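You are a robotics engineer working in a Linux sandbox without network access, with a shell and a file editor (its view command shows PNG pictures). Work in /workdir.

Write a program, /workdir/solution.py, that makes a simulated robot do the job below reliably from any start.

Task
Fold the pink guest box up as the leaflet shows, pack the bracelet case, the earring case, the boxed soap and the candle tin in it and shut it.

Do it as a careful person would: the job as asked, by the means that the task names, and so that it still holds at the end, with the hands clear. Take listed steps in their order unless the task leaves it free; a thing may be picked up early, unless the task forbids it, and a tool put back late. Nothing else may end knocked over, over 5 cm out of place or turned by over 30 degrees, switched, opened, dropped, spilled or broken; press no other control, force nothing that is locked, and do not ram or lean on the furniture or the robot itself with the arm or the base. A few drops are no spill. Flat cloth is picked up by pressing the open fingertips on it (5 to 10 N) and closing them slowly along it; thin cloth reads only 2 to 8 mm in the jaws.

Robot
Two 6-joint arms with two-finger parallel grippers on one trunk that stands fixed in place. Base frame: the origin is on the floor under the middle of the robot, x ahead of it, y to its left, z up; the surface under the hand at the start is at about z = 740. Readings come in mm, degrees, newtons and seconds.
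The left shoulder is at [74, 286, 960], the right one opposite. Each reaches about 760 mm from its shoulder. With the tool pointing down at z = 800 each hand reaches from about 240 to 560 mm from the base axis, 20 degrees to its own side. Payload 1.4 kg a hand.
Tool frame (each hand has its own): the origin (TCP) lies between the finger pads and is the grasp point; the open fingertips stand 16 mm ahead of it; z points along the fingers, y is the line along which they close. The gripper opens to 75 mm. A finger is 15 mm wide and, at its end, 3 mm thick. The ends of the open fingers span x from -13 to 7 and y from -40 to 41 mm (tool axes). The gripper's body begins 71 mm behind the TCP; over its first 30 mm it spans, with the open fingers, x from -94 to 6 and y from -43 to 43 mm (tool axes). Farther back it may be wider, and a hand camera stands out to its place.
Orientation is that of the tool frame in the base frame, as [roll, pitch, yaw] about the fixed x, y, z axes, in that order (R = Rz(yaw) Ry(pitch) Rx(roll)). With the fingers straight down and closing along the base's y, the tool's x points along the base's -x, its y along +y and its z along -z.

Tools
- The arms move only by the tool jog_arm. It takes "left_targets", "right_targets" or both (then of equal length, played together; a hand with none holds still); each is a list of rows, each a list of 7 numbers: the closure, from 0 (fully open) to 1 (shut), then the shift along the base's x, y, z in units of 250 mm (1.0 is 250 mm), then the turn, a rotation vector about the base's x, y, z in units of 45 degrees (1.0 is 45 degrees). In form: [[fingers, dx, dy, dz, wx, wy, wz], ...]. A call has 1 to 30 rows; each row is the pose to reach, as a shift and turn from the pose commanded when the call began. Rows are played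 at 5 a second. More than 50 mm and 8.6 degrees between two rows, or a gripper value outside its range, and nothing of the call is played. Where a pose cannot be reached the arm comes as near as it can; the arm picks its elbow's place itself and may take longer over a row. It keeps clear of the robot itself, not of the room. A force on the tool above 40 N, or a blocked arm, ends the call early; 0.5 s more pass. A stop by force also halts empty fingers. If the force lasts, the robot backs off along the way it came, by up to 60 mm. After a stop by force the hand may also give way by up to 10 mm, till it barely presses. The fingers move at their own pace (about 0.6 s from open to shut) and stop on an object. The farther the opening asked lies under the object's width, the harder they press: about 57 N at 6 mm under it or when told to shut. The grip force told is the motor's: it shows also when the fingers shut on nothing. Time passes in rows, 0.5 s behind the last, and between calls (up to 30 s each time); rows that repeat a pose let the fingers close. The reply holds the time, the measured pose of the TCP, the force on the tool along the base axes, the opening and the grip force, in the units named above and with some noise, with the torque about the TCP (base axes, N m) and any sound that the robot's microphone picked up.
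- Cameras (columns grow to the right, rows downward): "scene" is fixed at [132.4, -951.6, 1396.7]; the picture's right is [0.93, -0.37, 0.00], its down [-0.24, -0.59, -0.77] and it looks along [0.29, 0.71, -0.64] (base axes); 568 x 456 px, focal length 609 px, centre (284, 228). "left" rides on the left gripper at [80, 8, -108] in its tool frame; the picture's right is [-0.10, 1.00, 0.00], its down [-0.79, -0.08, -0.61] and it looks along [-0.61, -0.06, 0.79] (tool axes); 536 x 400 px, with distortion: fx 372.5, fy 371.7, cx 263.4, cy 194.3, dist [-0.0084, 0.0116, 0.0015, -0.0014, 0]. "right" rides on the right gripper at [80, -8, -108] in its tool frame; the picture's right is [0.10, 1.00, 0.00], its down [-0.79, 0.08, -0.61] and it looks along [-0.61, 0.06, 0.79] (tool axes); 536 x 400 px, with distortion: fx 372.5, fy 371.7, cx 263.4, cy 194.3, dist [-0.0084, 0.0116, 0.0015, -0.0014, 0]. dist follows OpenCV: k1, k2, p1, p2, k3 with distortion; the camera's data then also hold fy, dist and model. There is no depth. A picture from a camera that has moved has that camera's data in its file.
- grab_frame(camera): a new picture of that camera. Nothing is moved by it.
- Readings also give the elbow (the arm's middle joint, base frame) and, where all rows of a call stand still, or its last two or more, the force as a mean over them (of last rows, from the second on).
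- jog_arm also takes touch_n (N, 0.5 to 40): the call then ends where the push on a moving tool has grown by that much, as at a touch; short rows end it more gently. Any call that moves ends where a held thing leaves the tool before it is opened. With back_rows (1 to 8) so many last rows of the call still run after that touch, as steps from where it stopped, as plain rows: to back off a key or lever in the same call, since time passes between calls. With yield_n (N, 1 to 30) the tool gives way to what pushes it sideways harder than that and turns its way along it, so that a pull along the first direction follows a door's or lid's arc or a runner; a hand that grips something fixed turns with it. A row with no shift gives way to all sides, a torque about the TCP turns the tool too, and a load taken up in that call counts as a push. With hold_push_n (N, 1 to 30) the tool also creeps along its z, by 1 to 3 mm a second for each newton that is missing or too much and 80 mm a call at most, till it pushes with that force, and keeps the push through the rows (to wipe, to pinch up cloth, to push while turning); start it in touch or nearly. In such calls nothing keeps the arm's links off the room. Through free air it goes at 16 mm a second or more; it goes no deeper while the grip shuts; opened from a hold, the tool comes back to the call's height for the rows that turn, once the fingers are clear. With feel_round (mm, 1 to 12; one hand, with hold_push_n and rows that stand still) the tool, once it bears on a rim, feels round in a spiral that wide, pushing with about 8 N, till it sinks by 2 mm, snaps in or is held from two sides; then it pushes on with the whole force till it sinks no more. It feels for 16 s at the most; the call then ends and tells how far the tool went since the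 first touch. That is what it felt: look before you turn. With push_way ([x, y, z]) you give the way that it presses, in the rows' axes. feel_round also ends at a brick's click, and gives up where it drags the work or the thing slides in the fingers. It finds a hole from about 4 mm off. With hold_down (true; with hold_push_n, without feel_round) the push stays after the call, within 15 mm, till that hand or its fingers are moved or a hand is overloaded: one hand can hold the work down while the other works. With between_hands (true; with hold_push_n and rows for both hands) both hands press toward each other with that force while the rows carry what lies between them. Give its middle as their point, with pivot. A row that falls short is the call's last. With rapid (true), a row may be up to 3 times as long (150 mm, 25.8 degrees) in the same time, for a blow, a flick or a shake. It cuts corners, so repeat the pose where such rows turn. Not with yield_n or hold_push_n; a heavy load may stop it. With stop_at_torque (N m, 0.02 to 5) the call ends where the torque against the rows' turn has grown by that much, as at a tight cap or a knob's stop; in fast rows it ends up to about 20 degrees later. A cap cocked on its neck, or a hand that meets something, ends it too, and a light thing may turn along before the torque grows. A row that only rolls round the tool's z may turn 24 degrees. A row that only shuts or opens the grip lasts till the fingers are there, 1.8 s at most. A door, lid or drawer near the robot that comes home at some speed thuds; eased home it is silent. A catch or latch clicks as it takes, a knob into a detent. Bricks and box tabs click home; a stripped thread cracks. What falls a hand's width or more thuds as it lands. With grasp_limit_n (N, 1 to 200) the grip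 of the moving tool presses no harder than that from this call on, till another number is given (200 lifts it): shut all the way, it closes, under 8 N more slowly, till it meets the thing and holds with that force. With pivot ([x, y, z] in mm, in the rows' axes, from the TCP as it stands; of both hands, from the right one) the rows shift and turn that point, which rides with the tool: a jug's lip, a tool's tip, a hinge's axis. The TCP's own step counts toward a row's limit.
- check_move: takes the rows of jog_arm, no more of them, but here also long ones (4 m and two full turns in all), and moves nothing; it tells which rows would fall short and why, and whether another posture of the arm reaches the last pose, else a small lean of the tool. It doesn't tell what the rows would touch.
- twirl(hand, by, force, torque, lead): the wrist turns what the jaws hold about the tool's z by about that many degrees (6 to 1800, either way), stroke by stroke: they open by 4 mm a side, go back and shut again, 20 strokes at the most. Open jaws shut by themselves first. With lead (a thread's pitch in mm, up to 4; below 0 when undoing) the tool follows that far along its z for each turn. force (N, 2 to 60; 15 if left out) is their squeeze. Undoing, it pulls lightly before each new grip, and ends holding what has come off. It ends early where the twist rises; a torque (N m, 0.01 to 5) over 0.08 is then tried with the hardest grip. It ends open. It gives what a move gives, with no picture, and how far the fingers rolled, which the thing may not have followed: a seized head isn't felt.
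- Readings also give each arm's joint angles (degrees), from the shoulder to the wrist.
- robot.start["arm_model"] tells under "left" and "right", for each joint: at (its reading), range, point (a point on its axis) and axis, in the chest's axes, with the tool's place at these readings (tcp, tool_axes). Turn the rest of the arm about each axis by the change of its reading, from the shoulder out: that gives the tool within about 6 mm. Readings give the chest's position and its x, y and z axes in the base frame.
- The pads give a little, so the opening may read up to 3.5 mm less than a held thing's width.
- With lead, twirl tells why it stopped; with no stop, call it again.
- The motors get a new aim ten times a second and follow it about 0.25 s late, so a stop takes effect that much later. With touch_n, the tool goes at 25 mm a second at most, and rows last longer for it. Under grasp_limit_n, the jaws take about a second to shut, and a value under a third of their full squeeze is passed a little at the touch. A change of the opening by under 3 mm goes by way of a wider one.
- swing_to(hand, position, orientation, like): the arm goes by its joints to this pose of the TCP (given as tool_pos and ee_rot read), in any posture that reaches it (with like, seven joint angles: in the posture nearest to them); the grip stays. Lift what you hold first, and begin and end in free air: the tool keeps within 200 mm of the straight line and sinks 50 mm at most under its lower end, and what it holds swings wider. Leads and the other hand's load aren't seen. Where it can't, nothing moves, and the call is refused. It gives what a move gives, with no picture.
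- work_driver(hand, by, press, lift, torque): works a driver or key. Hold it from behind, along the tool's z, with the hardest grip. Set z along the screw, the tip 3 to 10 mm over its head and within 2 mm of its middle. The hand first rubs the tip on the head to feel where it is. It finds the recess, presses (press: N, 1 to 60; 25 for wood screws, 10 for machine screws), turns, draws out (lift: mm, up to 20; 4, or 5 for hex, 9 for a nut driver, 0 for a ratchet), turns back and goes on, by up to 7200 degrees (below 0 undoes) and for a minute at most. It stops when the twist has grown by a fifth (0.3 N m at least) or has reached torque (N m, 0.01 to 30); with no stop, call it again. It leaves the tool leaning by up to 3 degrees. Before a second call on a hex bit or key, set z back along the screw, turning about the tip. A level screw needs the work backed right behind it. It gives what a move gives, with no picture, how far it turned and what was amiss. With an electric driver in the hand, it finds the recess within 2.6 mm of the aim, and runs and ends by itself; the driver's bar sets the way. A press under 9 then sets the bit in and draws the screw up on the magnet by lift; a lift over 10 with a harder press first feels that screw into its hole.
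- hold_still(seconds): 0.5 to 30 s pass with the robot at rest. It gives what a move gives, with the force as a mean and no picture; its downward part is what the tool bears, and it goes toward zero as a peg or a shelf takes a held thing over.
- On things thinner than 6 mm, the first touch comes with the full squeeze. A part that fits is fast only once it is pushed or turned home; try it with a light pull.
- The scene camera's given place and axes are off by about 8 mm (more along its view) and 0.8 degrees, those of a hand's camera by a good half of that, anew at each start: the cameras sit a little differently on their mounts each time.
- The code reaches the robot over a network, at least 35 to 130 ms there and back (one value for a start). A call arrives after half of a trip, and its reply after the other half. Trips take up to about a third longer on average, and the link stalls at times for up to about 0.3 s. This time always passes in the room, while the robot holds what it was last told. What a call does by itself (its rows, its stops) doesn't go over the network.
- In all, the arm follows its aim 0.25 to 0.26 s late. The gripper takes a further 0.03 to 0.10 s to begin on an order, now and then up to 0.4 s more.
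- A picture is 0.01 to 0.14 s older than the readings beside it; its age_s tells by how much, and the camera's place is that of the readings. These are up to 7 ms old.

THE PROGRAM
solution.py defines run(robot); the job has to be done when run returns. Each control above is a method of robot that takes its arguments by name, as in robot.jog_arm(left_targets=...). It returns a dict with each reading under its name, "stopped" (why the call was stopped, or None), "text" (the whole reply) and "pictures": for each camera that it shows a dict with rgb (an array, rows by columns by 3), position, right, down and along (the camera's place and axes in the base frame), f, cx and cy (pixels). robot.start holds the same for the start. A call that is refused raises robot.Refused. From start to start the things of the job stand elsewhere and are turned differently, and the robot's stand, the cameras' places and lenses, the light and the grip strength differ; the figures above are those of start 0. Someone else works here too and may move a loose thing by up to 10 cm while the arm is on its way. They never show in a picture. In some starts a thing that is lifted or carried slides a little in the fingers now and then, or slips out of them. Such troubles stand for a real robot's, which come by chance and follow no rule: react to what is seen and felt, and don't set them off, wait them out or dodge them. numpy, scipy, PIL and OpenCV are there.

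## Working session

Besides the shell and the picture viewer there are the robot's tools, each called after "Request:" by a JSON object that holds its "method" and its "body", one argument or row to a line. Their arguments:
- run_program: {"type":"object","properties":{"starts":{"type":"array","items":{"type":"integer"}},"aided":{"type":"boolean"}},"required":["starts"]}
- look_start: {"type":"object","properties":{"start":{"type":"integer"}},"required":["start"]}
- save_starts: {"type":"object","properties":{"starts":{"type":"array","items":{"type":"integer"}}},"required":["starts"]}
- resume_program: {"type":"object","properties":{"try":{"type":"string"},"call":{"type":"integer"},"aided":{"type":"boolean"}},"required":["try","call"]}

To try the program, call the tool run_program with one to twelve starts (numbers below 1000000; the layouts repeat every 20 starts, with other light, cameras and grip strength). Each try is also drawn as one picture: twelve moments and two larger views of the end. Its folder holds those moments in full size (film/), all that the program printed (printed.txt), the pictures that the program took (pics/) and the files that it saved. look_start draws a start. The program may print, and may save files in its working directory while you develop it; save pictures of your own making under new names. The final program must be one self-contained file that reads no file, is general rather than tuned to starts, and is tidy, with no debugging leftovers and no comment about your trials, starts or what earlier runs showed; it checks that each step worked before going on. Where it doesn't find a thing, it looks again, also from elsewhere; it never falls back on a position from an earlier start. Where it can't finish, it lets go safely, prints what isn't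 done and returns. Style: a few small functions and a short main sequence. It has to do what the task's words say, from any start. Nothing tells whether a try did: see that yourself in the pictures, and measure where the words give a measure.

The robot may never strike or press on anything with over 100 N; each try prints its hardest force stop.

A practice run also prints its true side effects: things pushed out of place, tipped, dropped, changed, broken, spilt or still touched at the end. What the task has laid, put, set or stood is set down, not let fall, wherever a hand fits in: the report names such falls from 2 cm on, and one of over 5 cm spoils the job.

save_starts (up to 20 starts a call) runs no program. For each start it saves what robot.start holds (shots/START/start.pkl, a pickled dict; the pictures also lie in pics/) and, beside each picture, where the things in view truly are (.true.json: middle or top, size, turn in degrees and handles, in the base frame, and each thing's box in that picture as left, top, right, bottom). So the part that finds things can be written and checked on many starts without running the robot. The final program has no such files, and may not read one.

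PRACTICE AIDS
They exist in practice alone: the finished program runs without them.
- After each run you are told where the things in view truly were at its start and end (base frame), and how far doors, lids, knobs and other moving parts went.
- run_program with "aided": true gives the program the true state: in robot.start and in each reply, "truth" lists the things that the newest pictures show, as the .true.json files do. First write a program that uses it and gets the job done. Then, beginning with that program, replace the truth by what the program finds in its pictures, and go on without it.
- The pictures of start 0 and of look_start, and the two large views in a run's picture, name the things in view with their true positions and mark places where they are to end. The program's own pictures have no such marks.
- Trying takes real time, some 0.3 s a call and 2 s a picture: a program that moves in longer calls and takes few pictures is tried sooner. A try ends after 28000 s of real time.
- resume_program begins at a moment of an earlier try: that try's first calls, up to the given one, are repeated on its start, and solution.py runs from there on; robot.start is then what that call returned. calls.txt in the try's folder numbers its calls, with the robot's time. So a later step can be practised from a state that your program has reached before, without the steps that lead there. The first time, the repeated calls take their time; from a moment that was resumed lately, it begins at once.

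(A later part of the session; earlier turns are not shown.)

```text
truly, at the start (base frame, mm): pink guest box middle [437.0, -130.0, 750.0], turned -179.0 degrees; bracelet case middle [398.0, 242.0, 760.0], turned -168.0 degrees; pink guest box inside top [437.0, -132.0, 752.0], turned -179.0 degrees; earring case middle [346.0, 342.0, 753.0], turned 101.0 degrees; boxed soap middle [541.0, 215.0, 760.0], turned 92.0 degrees; candle tin middle [571.0, -512.0, 762.0], turned -60.0 degrees; pink guest box right side middle [324.0, -131.0, 750.0], turned to 0.0 degrees (shut 90.0, open 0.0); pink guest box right back ear middle [325.0, -249.0, 750.0], turned to 0.0 degrees (shut 90.0, open 0.0); pink guest box right front ear middle [323.0, -14.0, 750.0], turned to -0.0 degrees (shut 90.0, open 0.0); pink guest box inner wall middle [435.0, 47.0, 750.0], turned to 0.0 degrees (shut 90.0, open 0.0); pink guest box wall top middle [435.0, 18.0, 750.0], turned to -0.0 degrees (shut 90.0, open 0.0); packing board middle [437.0, -152.0, 744.0], turned -89.0 degrees; pink guest box back wall middle [438.0, -248.0, 750.0], turned to -0.0 degrees (shut 90.0, open 0.0); pink guest box front wall middle [436.0, -12.0, 750.0], turned to -0.0 degrees (shut 90.0, open 0.0); pink guest box right lid wing middle [336.0, -366.0, 750.0], turned to 0.0 degrees (shut 90.0, open 0.0); pink guest box lid middle [439.0, -361.0, 750.0], turned to 0.0 degrees (shut 90.0, open 0.0)
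truly, at the end (base frame, mm): pink guest box middle [349.0, -97.0, 750.0], turned 180.0 degrees; bracelet case middle [398.0, 242.0, 760.0], turned -168.0 degrees; pink guest box inside top [349.0, -99.0, 752.0], turned 180.0 degrees; earring case middle [346.0, 342.0, 753.0], turned 101.0 degrees; boxed soap middle [541.0, 215.0, 760.0], turned 92.0 degrees; candle tin middle [571.0, -512.0, 762.0], turned -60.0 degrees; pink guest box inner wall middle [349.0, 10.0, 815.0], turned to 71.8 degrees (shut 90.0, open 0.0); pink guest box wall top middle [349.0, 28.0, 795.0], turned to 16.0 degrees (shut 90.0, open 0.0); pink guest box right back ear middle [290.0, -185.0, 778.0], turned to 89.7 degrees (shut 90.0, open 0.0); pink guest box right front ear middle [291.0, -7.0, 778.0], turned to 86.4 degrees (shut 90.0, open 0.0); pink guest box front wall middle [349.0, 11.0, 771.0], turned to 51.8 degrees (shut 90.0, open 0.0); pink guest box right side middle [261.0, -97.0, 777.0], turned to 87.4 degrees (shut 90.0, open 0.0); pink guest box left back ear middle [411.0, -186.0, 782.0], turned to 89.7 degrees (shut 90.0, open 0.0); pink guest box left front ear middle [412.0, -7.0, 782.0], turned to 86.4 degrees (shut 90.0, open 0.0); pink guest box back wall middle [348.0, -215.0, 751.0], turned to 0.1 degrees (shut 90.0, open 0.0); pink guest box left side middle [440.0, -98.0, 777.0], turned to 80.0 degrees (shut 90.0, open 0.0)
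truly, parts that move: pink guest box right side turns from 90 (shut) to 0 (open) degrees: 0 at the start, 0 to 157.4 on the way, 87.4 at the end; pink guest box right back ear turns from 90 (shut) to 0 (open) degrees: 0 at the start, -64.1 to 157.1 on the way, 89.7 at the end; pink guest box right front ear turns from 90 (shut) to 0 (open) degrees: -0 at the start, -66.9 to 150.1 on the way, 86.4 at the end; pink guest box inner wall turns from 90 (shut) to 0 (open) degrees: 0 at the start, 0 to 129.9 on the way, 71.8 at the end; pink guest box wall top turns from 90 (shut) to 0 (open) degrees: -0 at the start, -0 to 42.9 on the way, 16 at the end; pink guest box back wall turns from 90 (shut) to 0 (open) degrees: -0 at the start, -0.9 to 0.9 on the way, 0.1 at the end; pink guest box front wall turns from 90 (shut) to 0 (open) degrees: -0 at the start, -0.3 to 90.7 on the way, 51.8 at the end; pink guest box right lid wing turns from 90 (shut) to 0 (open) degrees: 0 at the start, 0 to 0 on the way, 0 at the end

start 188: the program ran to its end; ended at 238 s after 222 calls; force stops 0; side effects: none; picture: runs/065_start188/film.png
truly, at the start (base frame, mm): pink guest box middle [346.0, -79.0, 750.0], turned -179.0 degrees; bracelet case middle [330.0, 309.0, 760.0], turned -144.0 degrees; pink guest box inside top [346.0, -80.0, 752.0], turned -179.0 degrees; earring case middle [218.0, 163.0, 762.0], turned 115.0 degrees; boxed soap middle [444.0, 347.0, 759.0], turned 48.0 degrees; candle tin middle [503.0, -434.0, 762.0], turned -2.0 degrees; packing board middle [347.0, -100.0, 744.0], turned -89.0 degrees; pink guest box back wall middle [348.0, -197.0, 750.0], turned to -0.0 degrees (shut 90.0, open 0.0); pink guest box right side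 middle [233.0, -80.0, 750.0], turned to -0.0 degrees (shut 90.0, open 0.0); pink guest box right back ear middle [235.0, -198.0, 750.0], turned to 0.0 degrees (shut 90.0, open 0.0); pink guest box left side middle [459.0, -77.0, 750.0], turned to -0.0 degrees (shut 90.0, open 0.0); pink guest box inner wall middle [344.0, 99.0, 750.0], turned to 0.0 degrees (shut 90.0, open 0.0); pink guest box front wall middle [345.0, 40.0, 750.0], turned to -0.0 degrees (shut 90.0, open 0.0); pink guest box left back ear middle [461.0, -194.0, 750.0], turned to 0.0 degrees (shut 90.0, open 0.0); pink guest box wall top middle [344.0, 70.0, 750.0], turned to 0.0 degrees (shut 90.0, open 0.0); pink guest box right front ear middle [232.0, 37.0, 750.0], turned to -0.0 degrees (shut 90.0, open 0.0)
truly, at the end (base frame, mm): pink guest box middle [346.0, -79.0, 750.0], turned -179.0 degrees; bracelet case middle [330.0, 309.0, 760.0], turned -144.0 degrees; pink guest box inside top [346.0, -80.0, 752.0], turned -179.0 degrees; earring case middle [218.0, 163.0, 762.0], turned 115.0 degrees; boxed soap middle [444.0, 347.0, 759.0], turned 48.0 degrees; candle tin middle [503.0, -434.0, 762.0], turned -2.0 degrees; pink guest box right front ear middle [232.0, 37.0, 750.0], turned to -0.0 degrees (shut 90.0, open 0.0); pink guest box front wall middle [345.0, 40.0, 750.0], turned to -0.0 degrees (shut 90.0, open 0.0); pink guest box wall top middle [344.0, 70.0, 750.0], turned to 0.0 degrees (shut 90.0, open 0.0); pink guest box inner wall middle [344.0, 99.0, 750.0], turned to 0.0 degrees (shut 90.0, open 0.0); pink guest box right lid wing middle [247.0, -315.0, 750.0], turned to 0.0 degrees (shut 90.0, open 0.0); pink guest box lid middle [350.0, -310.0, 750.0], turned to 0.0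 degrees (shut 90.0, open 0.0); pink guest box right side middle [233.0, -80.0, 750.0], turned to -0.0 degrees (shut 90.0, open 0.0); pink guest box lid flap middle [351.0, -418.0, 750.0], turned to 0.0 degrees (shut 90.0, open 0.0); pink guest box right back ear middle [235.0, -198.0, 750.0], turned to 0.0 degrees (shut 90.0, open 0.0); pink guest box back wall middle [348.0, -197.0, 750.0], turned to -0.0 degrees (shut 90.0, open 0.0)
truly, parts that move: pink guest box back wall turns from 90 (shut) to 0 (open) degrees: -0 at the start, -0 to -0 on the way, -0 at the end; pink guest box right side turns from 90 (shut) to 0 (open) degrees: -0 at the start, -0 to -0 on the way, -0 at the end; pink guest box right back ear turns from 90 (shut) to 0 (open) degrees: 0 at the start, 0 to 0 on the way, 0 at the end; pink guest box left side turns from 90 (shut) to 0 (open) degrees: -0 at the start, -0 to -0 on the way, -0 at the end; pink guest box inner wall turns from 90 (shut) to 0 (open) degrees: 0 at the start, 0 to 0 on the way, 0 at the end; pink guest box front wall turns from 90 (shut) to 0 (open) degrees: -0 at the start, -0 to -0 on the way, -0 at the end; pink guest box left back ear turns from 90 (shut) to 0 (open) degrees: 0 at the start, 0 to 0 on the way, 0 at the end; pink guest box wall top turns from 90 (shut) to 0 (open) degrees: 0 at the start, 0 to 0 on the way, 0 at the end

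start 189: the program ran to its end; ended at 1158 s after 494 calls; force stops 1, the hardest at 40 N; side effects: none; picture: runs/065_start189/film.png
truly, at the start (base frame, mm): pink guest box middle [448.0, -28.0, 750.0], turned 180.0 degrees; bracelet case middle [556.0, 388.0, 760.0], turned 170.0 degrees; pink guest box inside top [448.0, -30.0, 752.0], turned 180.0 degrees; earring case middle [481.0, 246.0, 762.0], turned 18.0 degrees; boxed soap middle [627.0, 286.0, 755.0], turned 82.0 degrees; candle tin middle [399.0, -456.0, 762.0], turned -11.0 degrees; pink guest box right back ear middle [335.0, -146.0, 750.0], turned to 0.0 degrees (shut 90.0, open 0.0); pink guest box right side middle [335.0, -28.0, 750.0], turned to -0.0 degrees (shut 90.0, open 0.0); pink guest box right lid wing middle [345.0, -263.0, 750.0], turned to 0.0 degrees (shut 90.0, open 0.0); pink guest box right front ear middle [335.0, 89.0, 750.0], turned to -0.0 degrees (shut 90.0, open 0.0); pink guest box back wall middle [448.0, -147.0, 750.0], turned to -0.0 degrees (shut 90.0, open 0.0); packing board middle [448.0, -50.0, 744.0], turned -90.0 degrees; pink guest box lid middle [448.0, -260.0, 750.0], turned to 0.0 degrees (shut 90.0, open 0.0); pink guest box front wall middle [448.0, 90.0, 750.0], turned to -0.0 degrees (shut 90.0, open 0.0); pink guest box wall top middle [448.0, 120.0, 750.0], turned to -0.0 degrees (shut 90.0, open 0.0); pink guest box inner wall middle [448.0, 149.0, 750.0], turned to 0.0 degrees (shut 90.0, open 0.0)
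truly, at the end (base frame, mm): pink guest box middle [400.0, -1.0, 750.0], turned -178.0 degrees; pink guest box wall top middle [398.0, 87.0, 804.0], turned to 89.6 degrees (shut 90.0, open 0.0); pink guest box front wall middle [398.0, 90.0, 777.0], turned to 89.5 degrees (shut 90.0, open 0.0); pink guest box inner wall middle [398.0, 83.0, 777.0], turned to 89.6 degrees (shut 90.0, open 0.0); pink guest box right back ear middle [346.0, -91.0, 777.0], turned to 90.6 degrees (shut 90.0, open 0.0); pink guest box back wall middle [403.0, -93.0, 777.0], turned to 89.5 degrees (shut 90.0, open 0.0); pink guest box lid middle [401.0, -7.0, 800.0], turned to 92.7 degrees (shut 90.0, open 0.0); pink guest box right side middle [314.0, -4.0, 777.0], turned to 90.0 degrees (shut 90.0, open 0.0); packing board middle [448.0, -50.0, 744.0], turned -90.0 degrees; pink guest box right lid wing middle [319.0, -6.0, 779.0], turned to 90.3 degrees (shut 90.0, open 0.0); pink guest box left side middle [487.0, 1.0, 777.0], turned to 89.5 degrees (shut 90.0, open 0.0)
truly, parts that move: pink guest box right back ear turns from 90 (shut) to 0 (open) degrees: 0 at the start, -73.8 to 157.6 on the way, 90.6 at the end; pink guest box right side turns from 90 (shut) to 0 (open) degrees: -0 at the start, -0 to 159.7 on the way, 90 at the end; pink guest box right lid wing turns from 90 (shut) to 0 (open) degrees: 0 at the start, 0 to 163.6 on the way, 90.3 at the end; pink guest box right front ear turns from 90 (shut) to 0 (open) degrees: -0 at the start, -38.1 to 150.1 on the way, 89.6 at the end; pink guest box back wall turns from 90 (shut) to 0 (open) degrees: -0 at the start, -0.4 to 90.5 on the way, 89.5 at the end; pink guest box lid turns from 90 (shut) to 0 (open) degrees: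 0 at the start, -1 to 92.7 on the way, 92.7 at the end; pink guest box front wall turns from 90 (shut) to 0 (open) degrees: -0 at the start, -0.3 to 90.1 on the way, 89.5 at the end; pink guest box wall top turns from 90 (shut) to 0 (open) degrees: -0 at the start, -0 to 97 on the way, 89.6 at the end

start 190: the program ran to its end; ended at 1136 s after 490 calls; force stops 1, the hardest at 40 N; side effects: none; picture: runs/065_start190/film.png
truly, at the start (base frame, mm): pink guest box middle [439.0, 9.0, 750.0], turned 178.0 degrees; bracelet case middle [631.0, 344.0, 756.0], turned -82.0 degrees; pink guest box inside top [439.0, 7.0, 752.0], turned 178.0 degrees; earring case middle [352.0, 257.0, 762.0], turned -106.0 degrees; boxed soap middle [487.0, 256.0, 760.0], turned -25.0 degrees; candle tin middle [487.0, -396.0, 762.0], turned -177.0 degrees; pink guest box right back ear middle [323.0, -106.0, 750.0], turned to 0.0 degrees (shut 90.0, open 0.0); pink guest box right front ear middle [330.0, 129.0, 750.0], turned to -0.0 degrees (shut 90.0, open 0.0); pink guest box right side middle [326.0, 12.0, 750.0], turned to -0.0 degrees (shut 90.0, open 0.0); pink guest box right lid wing middle [330.0, -223.0, 750.0], turned to 0.0 degrees (shut 90.0, open 0.0); pink guest box inner wall middle [444.0, 186.0, 750.0], turned to 0.0 degrees (shut 90.0, open 0.0); pink guest box wall top middle [443.0, 157.0, 750.0], turned to -0.0 degrees (shut 90.0, open 0.0); pink guest box back wall middle [436.0, -109.0, 750.0], turned to -0.0 degrees (shut 90.0, open 0.0); pink guest box front wall middle [443.0, 127.0, 750.0], turned to -0.0 degrees (shut 90.0, open 0.0); packing board middle [439.0, -13.0, 744.0], turned -92.0 degrees; pink guest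 box lid middle [433.0, -222.0, 750.0], turned to 0.0 degrees (shut 90.0, open 0.0)
truly, at the end (base frame, mm): pink guest box middle [402.0, 18.0, 750.0], turned -179.0 degrees; pink guest box wall top middle [401.0, 106.0, 804.0], turned to 88.3 degrees (shut 90.0, open 0.0); pink guest box right back ear middle [347.0, -72.0, 777.0], turned to 90.1 degrees (shut 90.0, open 0.0); pink guest box front wall middle [401.0, 109.0, 777.0], turned to 89.5 degrees (shut 90.0, open 0.0); pink guest box back wall middle [404.0, -75.0, 777.0], turned to 87.8 degrees (shut 90.0, open 0.0); pink guest box inner wall middle [401.0, 102.0, 778.0], turned to 90.9 degrees (shut 90.0, open 0.0); pink guest box lid middle [403.0, 10.0, 800.0], turned to 94.2 degrees (shut 90.0, open 0.0); pink guest box right lid wing middle [320.0, 12.0, 780.0], turned to 89.6 degrees (shut 90.0, open 0.0); pink guest box right side middle [316.0, 16.0, 777.0], turned to 89.9 degrees (shut 90.0, open 0.0); packing board middle [439.0, -13.0, 744.0], turned -92.0 degrees; pink guest box left side middle [489.0, 19.0, 777.0], turned to 89.9 degrees (shut 90.0, open 0.0)
truly, parts that move: pink guest box right back ear turns from 90 (shut) to 0 (open) degrees: 0 at the start, -74.7 to 157.6 on the way, 90.1 at the end; pink guest box right front ear turns from 90 (shut) to 0 (open) degrees: -0 at the start, -74.7 to 150.5 on the way, 89.6 at the end; pink guest box right side turns from 90 (shut) to 0 (open) degrees: -0 at the start, -0 to 159.9 on the way, 89.9 at the end; pink guest box right lid wing turns from 90 (shut) to 0 (open) degrees: 0 at the start, 0 to 154.9 on the way, 89.6 at the end; pink guest box inner wall turns from 90 (shut) to 0 (open) degrees: 0 at the start, 0 to 110.7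 on the way, 90.9 at the end; pink guest box wall top turns from 90 (shut) to 0 (open) degrees: -0 at the start, -0 to 97.3 on the way, 88.3 at the end; pink guest box back wall turns from 90 (shut) to 0 (open) degrees: -0 at the start, -0.3 to 90.5 on the way, 87.8 at the end; pink guest box front wall turns from 90 (shut) to 0 (open) degrees: -0 at the start, -0.3 to 90 on the way, 89.5 at the end

start 191: the program ran to its end; ended at 1354 s after 603 calls; force stops 0; side effects: none; picture: runs/065_start191/film.png
truly, at the start (base frame, mm): pink guest box middle [290.0, -166.0, 750.0], turned -179.0 degrees; pink guest box inside top [290.0, -167.0, 752.0], turned -179.0 degrees; earring case middle [313.0, 124.0, 762.0], turned 136.0 degrees; boxed soap middle [327.0, 256.0, 760.0], turned 94.0 degrees; candle tin middle [317.0, -610.0, 762.0], turned 144.0 degrees; pink guest box back wall middle [293.0, -284.0, 750.0], turned to -0.0 degrees (shut 90.0, open 0.0); packing board middle [291.0, -187.0, 744.0], turned -89.0 degrees; pink guest box left back ear middle [406.0, -281.0, 750.0], turned to 0.0 degrees (shut 90.0, open 0.0); pink guest box inner wall middle [287.0, 12.0, 750.0], turned to 0.0 degrees (shut 90.0, open 0.0); pink guest box left side middle [404.0, -163.0, 750.0], turned to -0.0 degrees (shut 90.0, open 0.0); pink guest box wall top middle [287.0, -18.0, 750.0], turned to 0.0 degrees (shut 90.0, open 0.0); pink guest box front wall middle [288.0, -47.0, 750.0], turned to -0.0 degrees (shut 90.0, open 0.0); pink guest box lid middle [295.0, -397.0, 750.0], turned to 0.0 degrees (shut 90.0, open 0.0); pink guest box left front ear middle [401.0, -46.0, 750.0], turned to -0.0 degrees (shut 90.0, open 0.0); pink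 guest box left lid wing middle [398.0, -398.0, 750.0], turned to 0.0 degrees (shut 90.0, open 0.0); pink guest box right lid wing middle [192.0, -402.0, 750.0], turned to 0.0 degrees (shut 90.0, open 0.0)
truly, at the end (base frame, mm): pink guest box middle [386.0, -18.0, 750.0], turned -179.0 degrees; pink guest box wall top middle [384.0, 71.0, 804.0], turned to 88.0 degrees (shut 90.0, open 0.0); packing board middle [291.0, -187.0, 744.0], turned -89.0 degrees; pink guest box front wall middle [384.0, 74.0, 777.0], turned to 89.5 degrees (shut 90.0, open 0.0); pink guest box right front ear middle [327.0, 69.0, 777.0], turned to 89.6 degrees (shut 90.0, open 0.0); pink guest box inner wall middle [384.0, 67.0, 778.0], turned to 91.2 degrees (shut 90.0, open 0.0); pink guest box lid flap middle [384.0, 62.0, 775.0], turned to 85.4 degrees (shut 90.0, open 0.0); pink guest box back wall middle [388.0, -110.0, 777.0], turned to 87.8 degrees (shut 90.0, open 0.0); pink guest box lid middle [386.0, -25.0, 800.0], turned to 94.4 degrees (shut 90.0, open 0.0); pink guest box right side middle [299.0, -20.0, 777.0], turned to 89.9 degrees (shut 90.0, open 0.0); pink guest box right lid wing middle [304.0, -24.0, 779.0], turned to 89.8 degrees (shut 90.0, open 0.0); pink guest box left side middle [472.0, -16.0, 777.0], turned to 89.7 degrees (shut 90.0, open 0.0); guest box leaflet middle [636.0, -174.0, 873.0], turned -101.0 degrees
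truly, parts that move: pink guest box back wall turns from 90 (shut) to 0 (open) degrees: -0 at the start, -0.2 to 90.5 on the way, 87.8 at the end; pink guest box left back ear turns from 90 (shut) to 0 (open) degrees: 0 at the start, -30.9 to 157.1 on the way, 89.5 at the end; pink guest box inner wall turns from 90 (shut) to 0 (open) degrees: 0 at the start, 0 to 110.5 on the way, 91.2 at the end; pink guest box left side turns from 90 (shut) to 0 (open) degrees: -0 at the start, -0 to 149.3 on the way, 89.7 at the end; pink guest box wall top turns from 90 (shut) to 0 (open) degrees: 0 at the start, 0 to 97 on the way, 88 at the end; pink guest box front wall turns from 90 (shut) to 0 (open) degrees: -0 at the start, -0.3 to 90.4 on the way, 89.5 at the end; pink guest box lid turns from 90 (shut) to 0 (open) degrees: 0 at the start, -0.6 to 94.4 on the way, 94.4 at the end; pink guest box left front ear turns from 90 (shut) to 0 (open) degrees: -0 at the start, -30.5 to 150.6 on the way, 89.6 at the end

start 193: the program ran to its end; ended at 1161 s after 490 calls; force stops 0; side effects: none; picture: runs/065_start193/film.png
truly, at the start (base frame, mm): pink guest box middle [398.0, -78.0, 750.0], turned 180.0 degrees; bracelet case middle [375.0, 212.0, 760.0], turned 105.0 degrees; pink guest box inside top [398.0, -80.0, 752.0], turned 180.0 degrees; earring case middle [251.0, 156.0, 762.0], turned -141.0 degrees; boxed soap middle [488.0, 259.0, 760.0], turned 160.0 degrees; candle tin middle [533.0, -512.0, 762.0], turned 7.0 degrees; pink guest box right side middle [285.0, -78.0, 750.0], turned to 0.0 degrees (shut 90.0, open 0.0); pink guest box right back ear middle [285.0, -196.0, 750.0], turned to 0.0 degrees (shut 90.0, open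 0.0); packing board middle [398.0, -100.0, 744.0], turned -90.0 degrees; pink guest box back wall middle [398.0, -197.0, 750.0], turned to -0.0 degrees (shut 90.0, open 0.0); pink guest box right front ear middle [285.0, 39.0, 750.0], turned to -0.0 degrees (shut 90.0, open 0.0); pink guest box front wall middle [398.0, 40.0, 750.0], turned to -0.0 degrees (shut 90.0, open 0.0); pink guest box right lid wing middle [295.0, -313.0, 750.0], turned to 0.0 degrees (shut 90.0, open 0.0); pink guest box left side middle [511.0, -78.0, 750.0], turned to 0.0 degrees (shut 90.0, open 0.0); pink guest box lid middle [398.0, -310.0, 750.0], turned to 0.0 degrees (shut 90.0, open 0.0); pink guest box wall top middle [398.0, 70.0, 750.0], turned to -0.0 degrees (shut 90.0, open 0.0)
truly, at the end (base frame, mm): pink guest box middle [404.0, -15.0, 750.0], turned 179.0 degrees; pink guest box wall top middle [406.0, 74.0, 804.0], turned to 89.5 degrees (shut 90.0, open 0.0); pink guest box front wall middle [406.0, 77.0, 777.0], turned to 89.5 degrees (shut 90.0, open 0.0); pink guest box back wall middle [402.0, -107.0, 777.0], turned to 89.2 degrees (shut 90.0, open 0.0); pink guest box right back ear middle [345.0, -102.0, 777.0], turned to 90.3 degrees (shut 90.0, open 0.0); pink guest box inner wall middle [406.0, 70.0, 777.0], turned to 89.7 degrees (shut 90.0, open 0.0); pink guest box lid flap middle [406.0, 66.0, 775.0], turned to 87.1 degrees (shut 90.0, open 0.0); packing board middle [398.0, -100.0, 744.0], turned -90.0 degrees; pink guest box lid middle [404.0, -21.0, 800.0], turned to 93.0 degrees (shut 90.0, open 0.0); pink guest box right side middle [318.0, -13.0, 777.0], turned to 89.8 degrees (shut 90.0, open 0.0); pink guest box right lid wing middle [322.0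, -16.0, 779.0], turned to 90.3 degrees (shut 90.0, open 0.0); pink guest box left side middle [491.0, -17.0, 777.0], turned to 89.5 degrees (shut 90.0, open 0.0); pink polishing cloth middle [641.0, -584.0, 779.0]; guest box leaflet middle [720.0, -21.0, 873.0], turned -99.0 degrees
truly, parts that move: pink guest box right side turns from 90 (shut) to 0 (open) degrees: 0 at the start, 0 to 159.4 on the way, 89.8 at the end; pink guest box right back ear turns from 90 (shut) to 0 (open) degrees: 0 at the start, -73.1 to 156.9 on the way, 90.3 at the end; pink guest box back wall turns from 90 (shut) to 0 (open) degrees: -0 at the start, -0.2 to 90.5 on the way, 89.2 at the end; pink guest box right front ear turns from 90 (shut) to 0 (open) degrees: -0 at the start, -73.1 to 150.7 on the way, 89.6 at the end; pink guest box front wall turns from 90 (shut) to 0 (open) degrees: -0 at the start, -0.3 to 90.1 on the way, 89.5 at the end; pink guest box right lid wing turns from 90 (shut) to 0 (open) degrees: 0 at the start, 0 to 160.6 on the way, 90.3 at the end; pink guest box left side turns from 90 (shut) to 0 (open) degrees: 0 at the start, 0 to 156.9 on the way, 89.5 at the end; pink guest box lid turns from 90 (shut) to 0 (open) degrees: 0 at the start, -1.1 to 93 on the way, 93 at the end

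start 195: the program ran to its end; ended at 1250 s after 560 calls; force stops 2, the hardest at 40 N; side effects: none; picture: runs/065_start195/film.png
truly, at the start (base frame, mm): pink guest box middle [493.0, 45.0, 750.0], turned 179.0 degrees; bracelet case middle [540.0, 465.0, 760.0], turned 106.0 degrees; pink guest box inside top [493.0, 43.0, 752.0], turned 179.0 degrees; earring case middle [379.0, 353.0, 762.0], turned -33.0 degrees; boxed soap middle [681.0, 280.0, 756.0], turned -60.0 degrees; candle tin middle [617.0, -389.0, 762.0], turned 11.0 degrees; pink guest box right back ear middle [378.0, -70.0, 750.0], turned to 0.0 degrees (shut 90.0, open 0.0); pink guest box right side middle [380.0, 48.0, 750.0], turned to -0.0 degrees (shut 90.0, open 0.0); pink guest box right lid wing middle [385.0, -187.0, 750.0], turned to 0.0 degrees (shut 90.0, open 0.0); pink guest box right front ear middle [383.0, 165.0, 750.0], turned to -0.0 degrees (shut 90.0, open 0.0); pink guest box back wall middle [491.0, -73.0, 750.0], turned to -0.0 degrees (shut 90.0, open 0.0); packing board middle [493.0, 23.0, 744.0], turned -91.0 degrees; pink guest box inner wall middle [497.0, 223.0, 750.0], turned to 0.0 degrees (shut 90.0, open 0.0); pink guest box wall top middle [496.0, 193.0, 750.0], turned to 0.0 degrees (shut 90.0, open 0.0); pink guest box lid middle [488.0, -186.0, 750.0], turned to 0.0 degrees (shut 90.0, open 0.0); pink guest box front wall middle [496.0, 163.0, 750.0], turned to -0.0 degrees (shut 90.0, open 0.0)
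truly, at the end (base frame, mm): pink guest box middle [420.0, 49.0, 750.0], turned 179.0 degrees; pink guest box wall top middle [421.0, 138.0, 804.0], turned to 88.5 degrees (shut 90.0, open 0.0); pink guest box right front ear middle [364.0, 138.0, 777.0], turned to 89.6 degrees (shut 90.0, open 0.0); pink guest box front wall middle [421.0, 141.0, 777.0], turned to 89.5 degrees (shut 90.0, open 0.0); pink guest box right back ear middle [361.0, -38.0, 777.0], turned to 90.0 degrees (shut 90.0, open 0.0); pink guest box back wall middle [418.0, -44.0, 777.0], turned to 87.8 degrees (shut 90.0, open 0.0); pink guest box inner wall middle [421.0, 134.0, 778.0], turned to 90.7 degrees (shut 90.0, open 0.0); pink guest box lid flap middle [421.0, 129.0, 775.0], turned to 85.5 degrees (shut 90.0, open 0.0); pink guest box lid middle [419.0, 42.0, 800.0], turned to 94.3 degrees (shut 90.0, open 0.0); pink guest box right lid wing middle [337.0, 46.0, 779.0], turned to 89.3 degrees (shut 90.0, open 0.0); pink guest box right side middle [333.0, 51.0, 777.0], turned to 90.0 degrees (shut 90.0, open 0.0); packing board middle [493.0, 24.0, 744.0], turned -91.0 degrees; pink guest box left side middle [506.0, 48.0, 777.0], turned to 89.9 degrees (shut 90.0, open 0.0)
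truly, parts that move: pink guest box right back ear turns from 90 (shut) to 0 (open) degrees: 0 at the start, -66.3 to 157.1 on the way, 90 at the end; pink guest box right side turns from 90 (shut) to 0 (open) degrees: -0 at the start, -0 to 157.2 on the way, 90 at the end; pink guest box right lid wing turns from 90 (shut) to 0 (open) degrees: 0 at the start, 0 to 162.8 on the way, 89.3 at the end; pink guest box right front ear turns from 90 (shut) to 0 (open) degrees: -0 at the start, -61.4 to 149.8 on the way, 89.6 at the end; pink guest box back wall turns from 90 (shut) to 0 (open) degrees: -0 at the start, -0.5 to 90.5 on the way, 87.8 at the end; pink guest box inner wall turns from 90 (shut) to 0 (open) degrees: 0 at the start, -0.9 to 109.5 on the way, 90.7 at the end; pink guest box wall top turns from 90 (shut) to 0 (open) degrees: 0 at the start, 0 to 97.1 on the way, 88.5 at the end; pink guest box lid turns from 90 (shut) to 0 (open) degrees: 0 at the start, -1 to 94.3 on the way, 94.3 at the end

start 196: the program ran to its end; ended at 1138 s after 486 calls; force stops 0; side effects: none; picture: runs/065_start196/film.png
truly, at the start (base frame, mm): pink guest box middle [448.0, 21.0, 750.0], turned -179.0 degrees; bracelet case middle [404.0, 388.0, 760.0], turned 33.0 degrees; pink guest box inside top [448.0, 19.0, 752.0], turned -179.0 degrees; earring case middle [282.0, 221.0, 760.0], turned -76.0 degrees; boxed soap middle [580.0, 329.0, 760.0], turned 24.0 degrees; candle tin middle [439.0, -479.0, 753.0], turned 104.0 degrees; pink guest box right back ear middle [336.0, -98.0, 750.0], turned to 0.0 degrees (shut 90.0, open 0.0); pink guest box right side middle [335.0, 20.0, 750.0], turned to -0.0 degrees (shut 90.0,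 open 0.0); pink guest box right front ear middle [334.0, 137.0, 750.0], turned to -0.0 degrees (shut 90.0, open 0.0); pink guest box right lid wing middle [348.0, -215.0, 750.0], turned to 0.0 degrees (shut 90.0, open 0.0); pink guest box inner wall middle [446.0, 199.0, 750.0], turned to 0.0 degrees (shut 90.0, open 0.0); pink guest box wall top middle [446.0, 169.0, 750.0], turned to 0.0 degrees (shut 90.0, open 0.0); pink guest box back wall middle [449.0, -97.0, 750.0], turned to -0.0 degrees (shut 90.0, open 0.0); pink guest box front wall middle [447.0, 139.0, 750.0], turned to -0.0 degrees (shut 90.0, open 0.0); packing board middle [448.0, -1.0, 744.0], turned -89.0 degrees; pink guest box lid middle [451.0, -210.0, 750.0], turned to 0.0 degrees (shut 90.0, open 0.0)
truly, at the end (base frame, mm): pink guest box middle [397.0, 20.0, 750.0], turned -178.0 degrees; pink guest box wall top middle [393.0, 108.0, 804.0], turned to 88.2 degrees (shut 90.0, open 0.0); pink guest box front wall middle [393.0, 112.0, 777.0], turned to 89.5 degrees (shut 90.0, open 0.0); pink guest box inner wall middle [393.0, 105.0, 778.0], turned to 91.0 degrees (shut 90.0, open 0.0); pink guest box lid flap middle [394.0, 101.0, 775.0], turned to 87.5 degrees (shut 90.0, open 0.0); pink guest box back wall middle [400.0, -72.0, 777.0], turned to 89.5 degrees (shut 90.0, open 0.0); pink guest box lid middle [397.0, 15.0, 800.0], turned to 92.6 degrees (shut 90.0, open 0.0); pink guest box right lid wing middle [315.0, 14.0, 779.0], turned to 90.4 degrees (shut 90.0, open 0.0); pink guest box right side middle [310.0, 16.0, 777.0], turned to 90.0 degrees (shut 90.0, open 0.0); pink guest box left side middle [483.0, 23.0, 777.0], turned to 89.5 degrees (shut 90.0, open 0.0); packing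 board middle [448.0, -1.0, 744.0], turned -89.0 degrees; pink polishing cloth middle [691.0, -484.0, 779.0]
truly, parts that move: pink guest box right back ear turns from 90 (shut) to 0 (open) degrees: 0 at the start, -75.2 to 156.9 on the way, 90.2 at the end; pink guest box right side turns from 90 (shut) to 0 (open) degrees: -0 at the start, -0 to 160.1 on the way, 90 at the end; pink guest box right front ear turns from 90 (shut) to 0 (open) degrees: -0 at the start, -75.3 to 150.5 on the way, 89.6 at the end; pink guest box right lid wing turns from 90 (shut) to 0 (open) degrees: 0 at the start, 0 to 161.4 on the way, 90.4 at the end; pink guest box inner wall turns from 90 (shut) to 0 (open) degrees: 0 at the start, 0 to 109.5 on the way, 91 at the end; pink guest box wall top turns from 90 (shut) to 0 (open) degrees: 0 at the start, 0 to 97.3 on the way, 88.2 at the end; pink guest box back wall turns from 90 (shut) to 0 (open) degrees: -0 at the start, -0.4 to 90.5 on the way, 89.5 at the end; pink guest box front wall turns from 90 (shut) to 0 (open) degrees: -0 at the start, -0.3 to 90 on the way, 89.5 at the end

start 199: the program ran to its end; ended at 1339 s after 563 calls; force stops 2, the hardest at 40 N; side effects: none; picture: runs/065_start199/film.png
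truly, at the start (base frame, mm): pink guest box middle [498.0, -78.0, 750.0], turned 180.0 degrees; bracelet case middle [628.0, 296.0, 760.0], turned 0.0 degrees; pink guest box inside top [498.0, -80.0, 752.0], turned 180.0 degrees; earring case middle [640.0, 125.0, 762.0], turned 93.0 degrees; boxed soap middle [393.0, 190.0, 760.0], turned 145.0 degrees; candle tin middle [511.0, -510.0, 762.0], turned -143.0 degrees; pink guest box right lid wing middle [395.0, -313.0, 750.0], turned to 0.0 degrees (shut 90.0, open 0.0); pink guest box lid flap middle [498.0, -418.0, 750.0], turned to 0.0 degrees (shut 90.0, open 0.0); pink guest box lid middle [498.0, -310.0, 750.0], turned to 0.0 degrees (shut 90.0, open 0.0); pink guest box right back ear middle [385.0, -196.0, 750.0], turned to 0.0 degrees (shut 90.0, open 0.0); pink guest box back wall middle [498.0, -197.0, 750.0], turned to -0.0 degrees (shut 90.0, open 0.0); pink guest box left lid wing middle [601.0, -313.0, 750.0], turned to 0.0 degrees (shut 90.0, open 0.0)
truly, at the end (base frame, mm): pink guest box middle [419.0, 38.0, 750.0], turned 180.0 degrees; pink guest box wall top middle [419.0, 127.0, 804.0], turned to 88.7 degrees (shut 90.0, open 0.0); pink guest box front wall middle [419.0, 130.0, 777.0], turned to 89.5 degrees (shut 90.0, open 0.0); pink guest box inner wall middle [419.0, 123.0, 778.0], turned to 90.6 degrees (shut 90.0, open 0.0); pink guest box lid flap middle [419.0, 119.0, 775.0], turned to 87.2 degrees (shut 90.0, open 0.0); pink guest box back wall middle [419.0, -53.0, 777.0], turned to 89.4 degrees (shut 90.0, open 0.0); packing board middle [498.0, -100.0, 744.0], turned -90.0 degrees; pink guest box lid middle [419.0, 33.0, 800.0], turned to 92.8 degrees (shut 90.0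, open 0.0); pink guest box right side middle [332.0, 39.0, 777.0], turned to 89.5 degrees (shut 90.0, open 0.0); pink guest box right lid wing middle [337.0, 36.0, 779.0], turned to 89.8 degrees (shut 90.0, open 0.0); pink guest box left side middle [506.0, 38.0, 777.0], turned to 89.5 degrees (shut 90.0, open 0.0)
truly, parts that move: pink guest box right lid wing turns from 90 (shut) to 0 (open) degrees: 0 at the start, 0 to 160.1 on the way, 89.8 at the end; pink guest box lid flap turns from 90 (shut) to 0 (open) degrees: 0 at the start, 0 to 118.3 on the way, 87.2 at the end; pink guest box lid turns from 90 (shut) to 0 (open) degrees: 0 at the start, -1.2 to 92.8 on the way, 92.8 at the end; pink guest box right back ear turns from 90 (shut) to 0 (open) degrees: 0 at the start, -57.1 to 157.4 on the way, 89.6 at the end; pink guest box back wall turns from 90 (shut) to 0 (open) degrees: -0 at the start, -0.6 to 90.5 on the way, 89.4 at the end; pink guest box left lid wing turns from 90 (shut) to 0 (open) degrees: 0 at the start, 0 to 162.7 on the way, 92.7 at the end; pink guest box right front ear turns from 90 (shut) to 0 (open) degrees: -0 at the start, -61.6 to 150.7 on the way, 89.6 at the end; pink guest box inner wall turns from 90 (shut) to 0 (open) degrees: 0 at the start, 0 to 109.3 on the way, 90.6 at the end
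```

```bash
cd /workdir; for d in runs/065_start*; do echo "$(basename $d) $(tail -1 $d/log.txt|cut -c1-120) | $(grep RETRY $d/log.txt|cut -c1-110|tr '\n' ';')"; done; echo; tail -30 runs/065_start188/log.txt | cut -c1-220; cat runs/065_start188/printed.txt | tail
```

```text
065_start181 DONE | 
065_start182 DONE | RETRY HeldUp('stopped in row 30 (left hand): the arm was blocked (hand on something outside); the commanded po;
065_start185 DONE | RETRY HeldUp('stopped in row 9 (right hand): the arm was blocked; the commanded pose is now the measured one');
065_start187 KEPT failed 359 838.7 cpu 192 | RETRY HeldUp('stopped in row 1 (right hand): the arm was blocked (hand on something outside); the commanded po;RETRY HeldUp('stopped in row 12 (left hand): the force on the tool passed its limit at 40 N (the readings are ;RETRY HeldUp('stopped in row 12 (left hand): the held thing left the tool; the commanded pose is now the measu;RETRY Failed('the inner wall did not roll in') ['attempt', 'fold_front', 'roll_front', 'lock_front'];RETRY Failed('the inner wall did not roll in') ['attempt', 'fold_front', 'roll_front', 'lock_front'];RETRY HeldUp('stopped in row 12 (left hand): the held thing left the tool; the commanded pose is now the measu;
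065_start188 KEPT failed 218 232.5 cpu 24 | RETRY Failed('the left camera does not see the blank well') ['attempt', 'get_ready', 'calibrate'];RETRY Failed('the left camera does not see the blank well') ['attempt', 'get_ready', 'calibrate'];RETRY Failed('the left camera does not see the blank well') ['attempt', 'get_ready', 'calibrate'];RETRY Failed('the left camera does not see the blank well') ['attempt', 'get_ready', 'calibrate'];RETRY Failed('the left camera does not see the blank well') ['attempt', 'get_ready', 'calibrate'];
065_start189 DONE | 
065_start190 DONE | 
065_start191 DONE | RETRY HeldUp('the left arm fell short') ['attempt', 'fold_front_ears', 'fold_ears', 'turn_ear', 'move', 'play';
065_start193 DONE | 
065_start195 DONE | 
065_start196 DONE | 
065_start199 DONE | 

   camera [  93.   -30.5 -125.4  -12.4   -1.2  -17.8] 161 46 2.73
   camera [ 95.4 -16.8 -98.9  -8.4  18.2  -6.3] 216 71 1.63
RETRY Failed('the left camera does not see the blank well') ['attempt', 'get_ready', 'calibrate']
33 retry [0. 0.] 0   
blank 1.7751329022988507 [344. -72.   0.] 0.0
TRUE base [346. -79. 752.] 0.8
   camera [ -0.3 -37.3   0.8  -1.    1.5   4. ] 196 89 0.74
   camera [ 27.9 -15.9  -4.7  -1.5   0.6  -7. ] 192 83 1.29
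RETRY Failed('the left camera does not see the blank well') ['attempt', 'get_ready', 'calibrate']
70 retry [0. 0.] 0   
blank 1.783515176005747 [344. -72.   0.] 0.0
TRUE base [346. -79. 752.] 0.8
   camera [-64.5   2.2 -63.7  -7.7 -15.5  -2. ] 203 82 1.75
RETRY Failed('the left camera does not see the blank well') ['attempt', 'get_ready', 'calibrate']
107 retry [0. 0.] 0   
blank 1.7806220815373563 [344. -72.   0.] 0.0
TRUE base [346. -79. 752.] 0.8
   camera [-55.7 -27.   -6.7  -1.3   2.6   8.2] 197 93 1.07
RETRY Failed('the left camera does not see the blank well') ['attempt', 'get_ready', 'calibrate']
144 retry [0. 0.] 0   
blank 1.7728779409123563 [344. -72.   0.] 0.0
TRUE base [346. -79. 752.] 0.8
   camera [-49.8 -21.3 -41.5  -7.   -8.3   4.2] 230 90 0.87
RETRY Failed('the left camera does not see the blank well') ['attempt', 'get_ready', 'calibrate']
181 retry [0. 0.] 0   
blank 1.776666891163793 [344. -72.   0.] 0.0
TRUE base [346. -79. 752.] 0.8
FAILED finding the blank Failed('the left camera does not see the blank well') ['attempt', 'get_ready', 'calibrate']
218 end [0. 0.] 0   
KEPT failed 218 232.5 cpu 24
```

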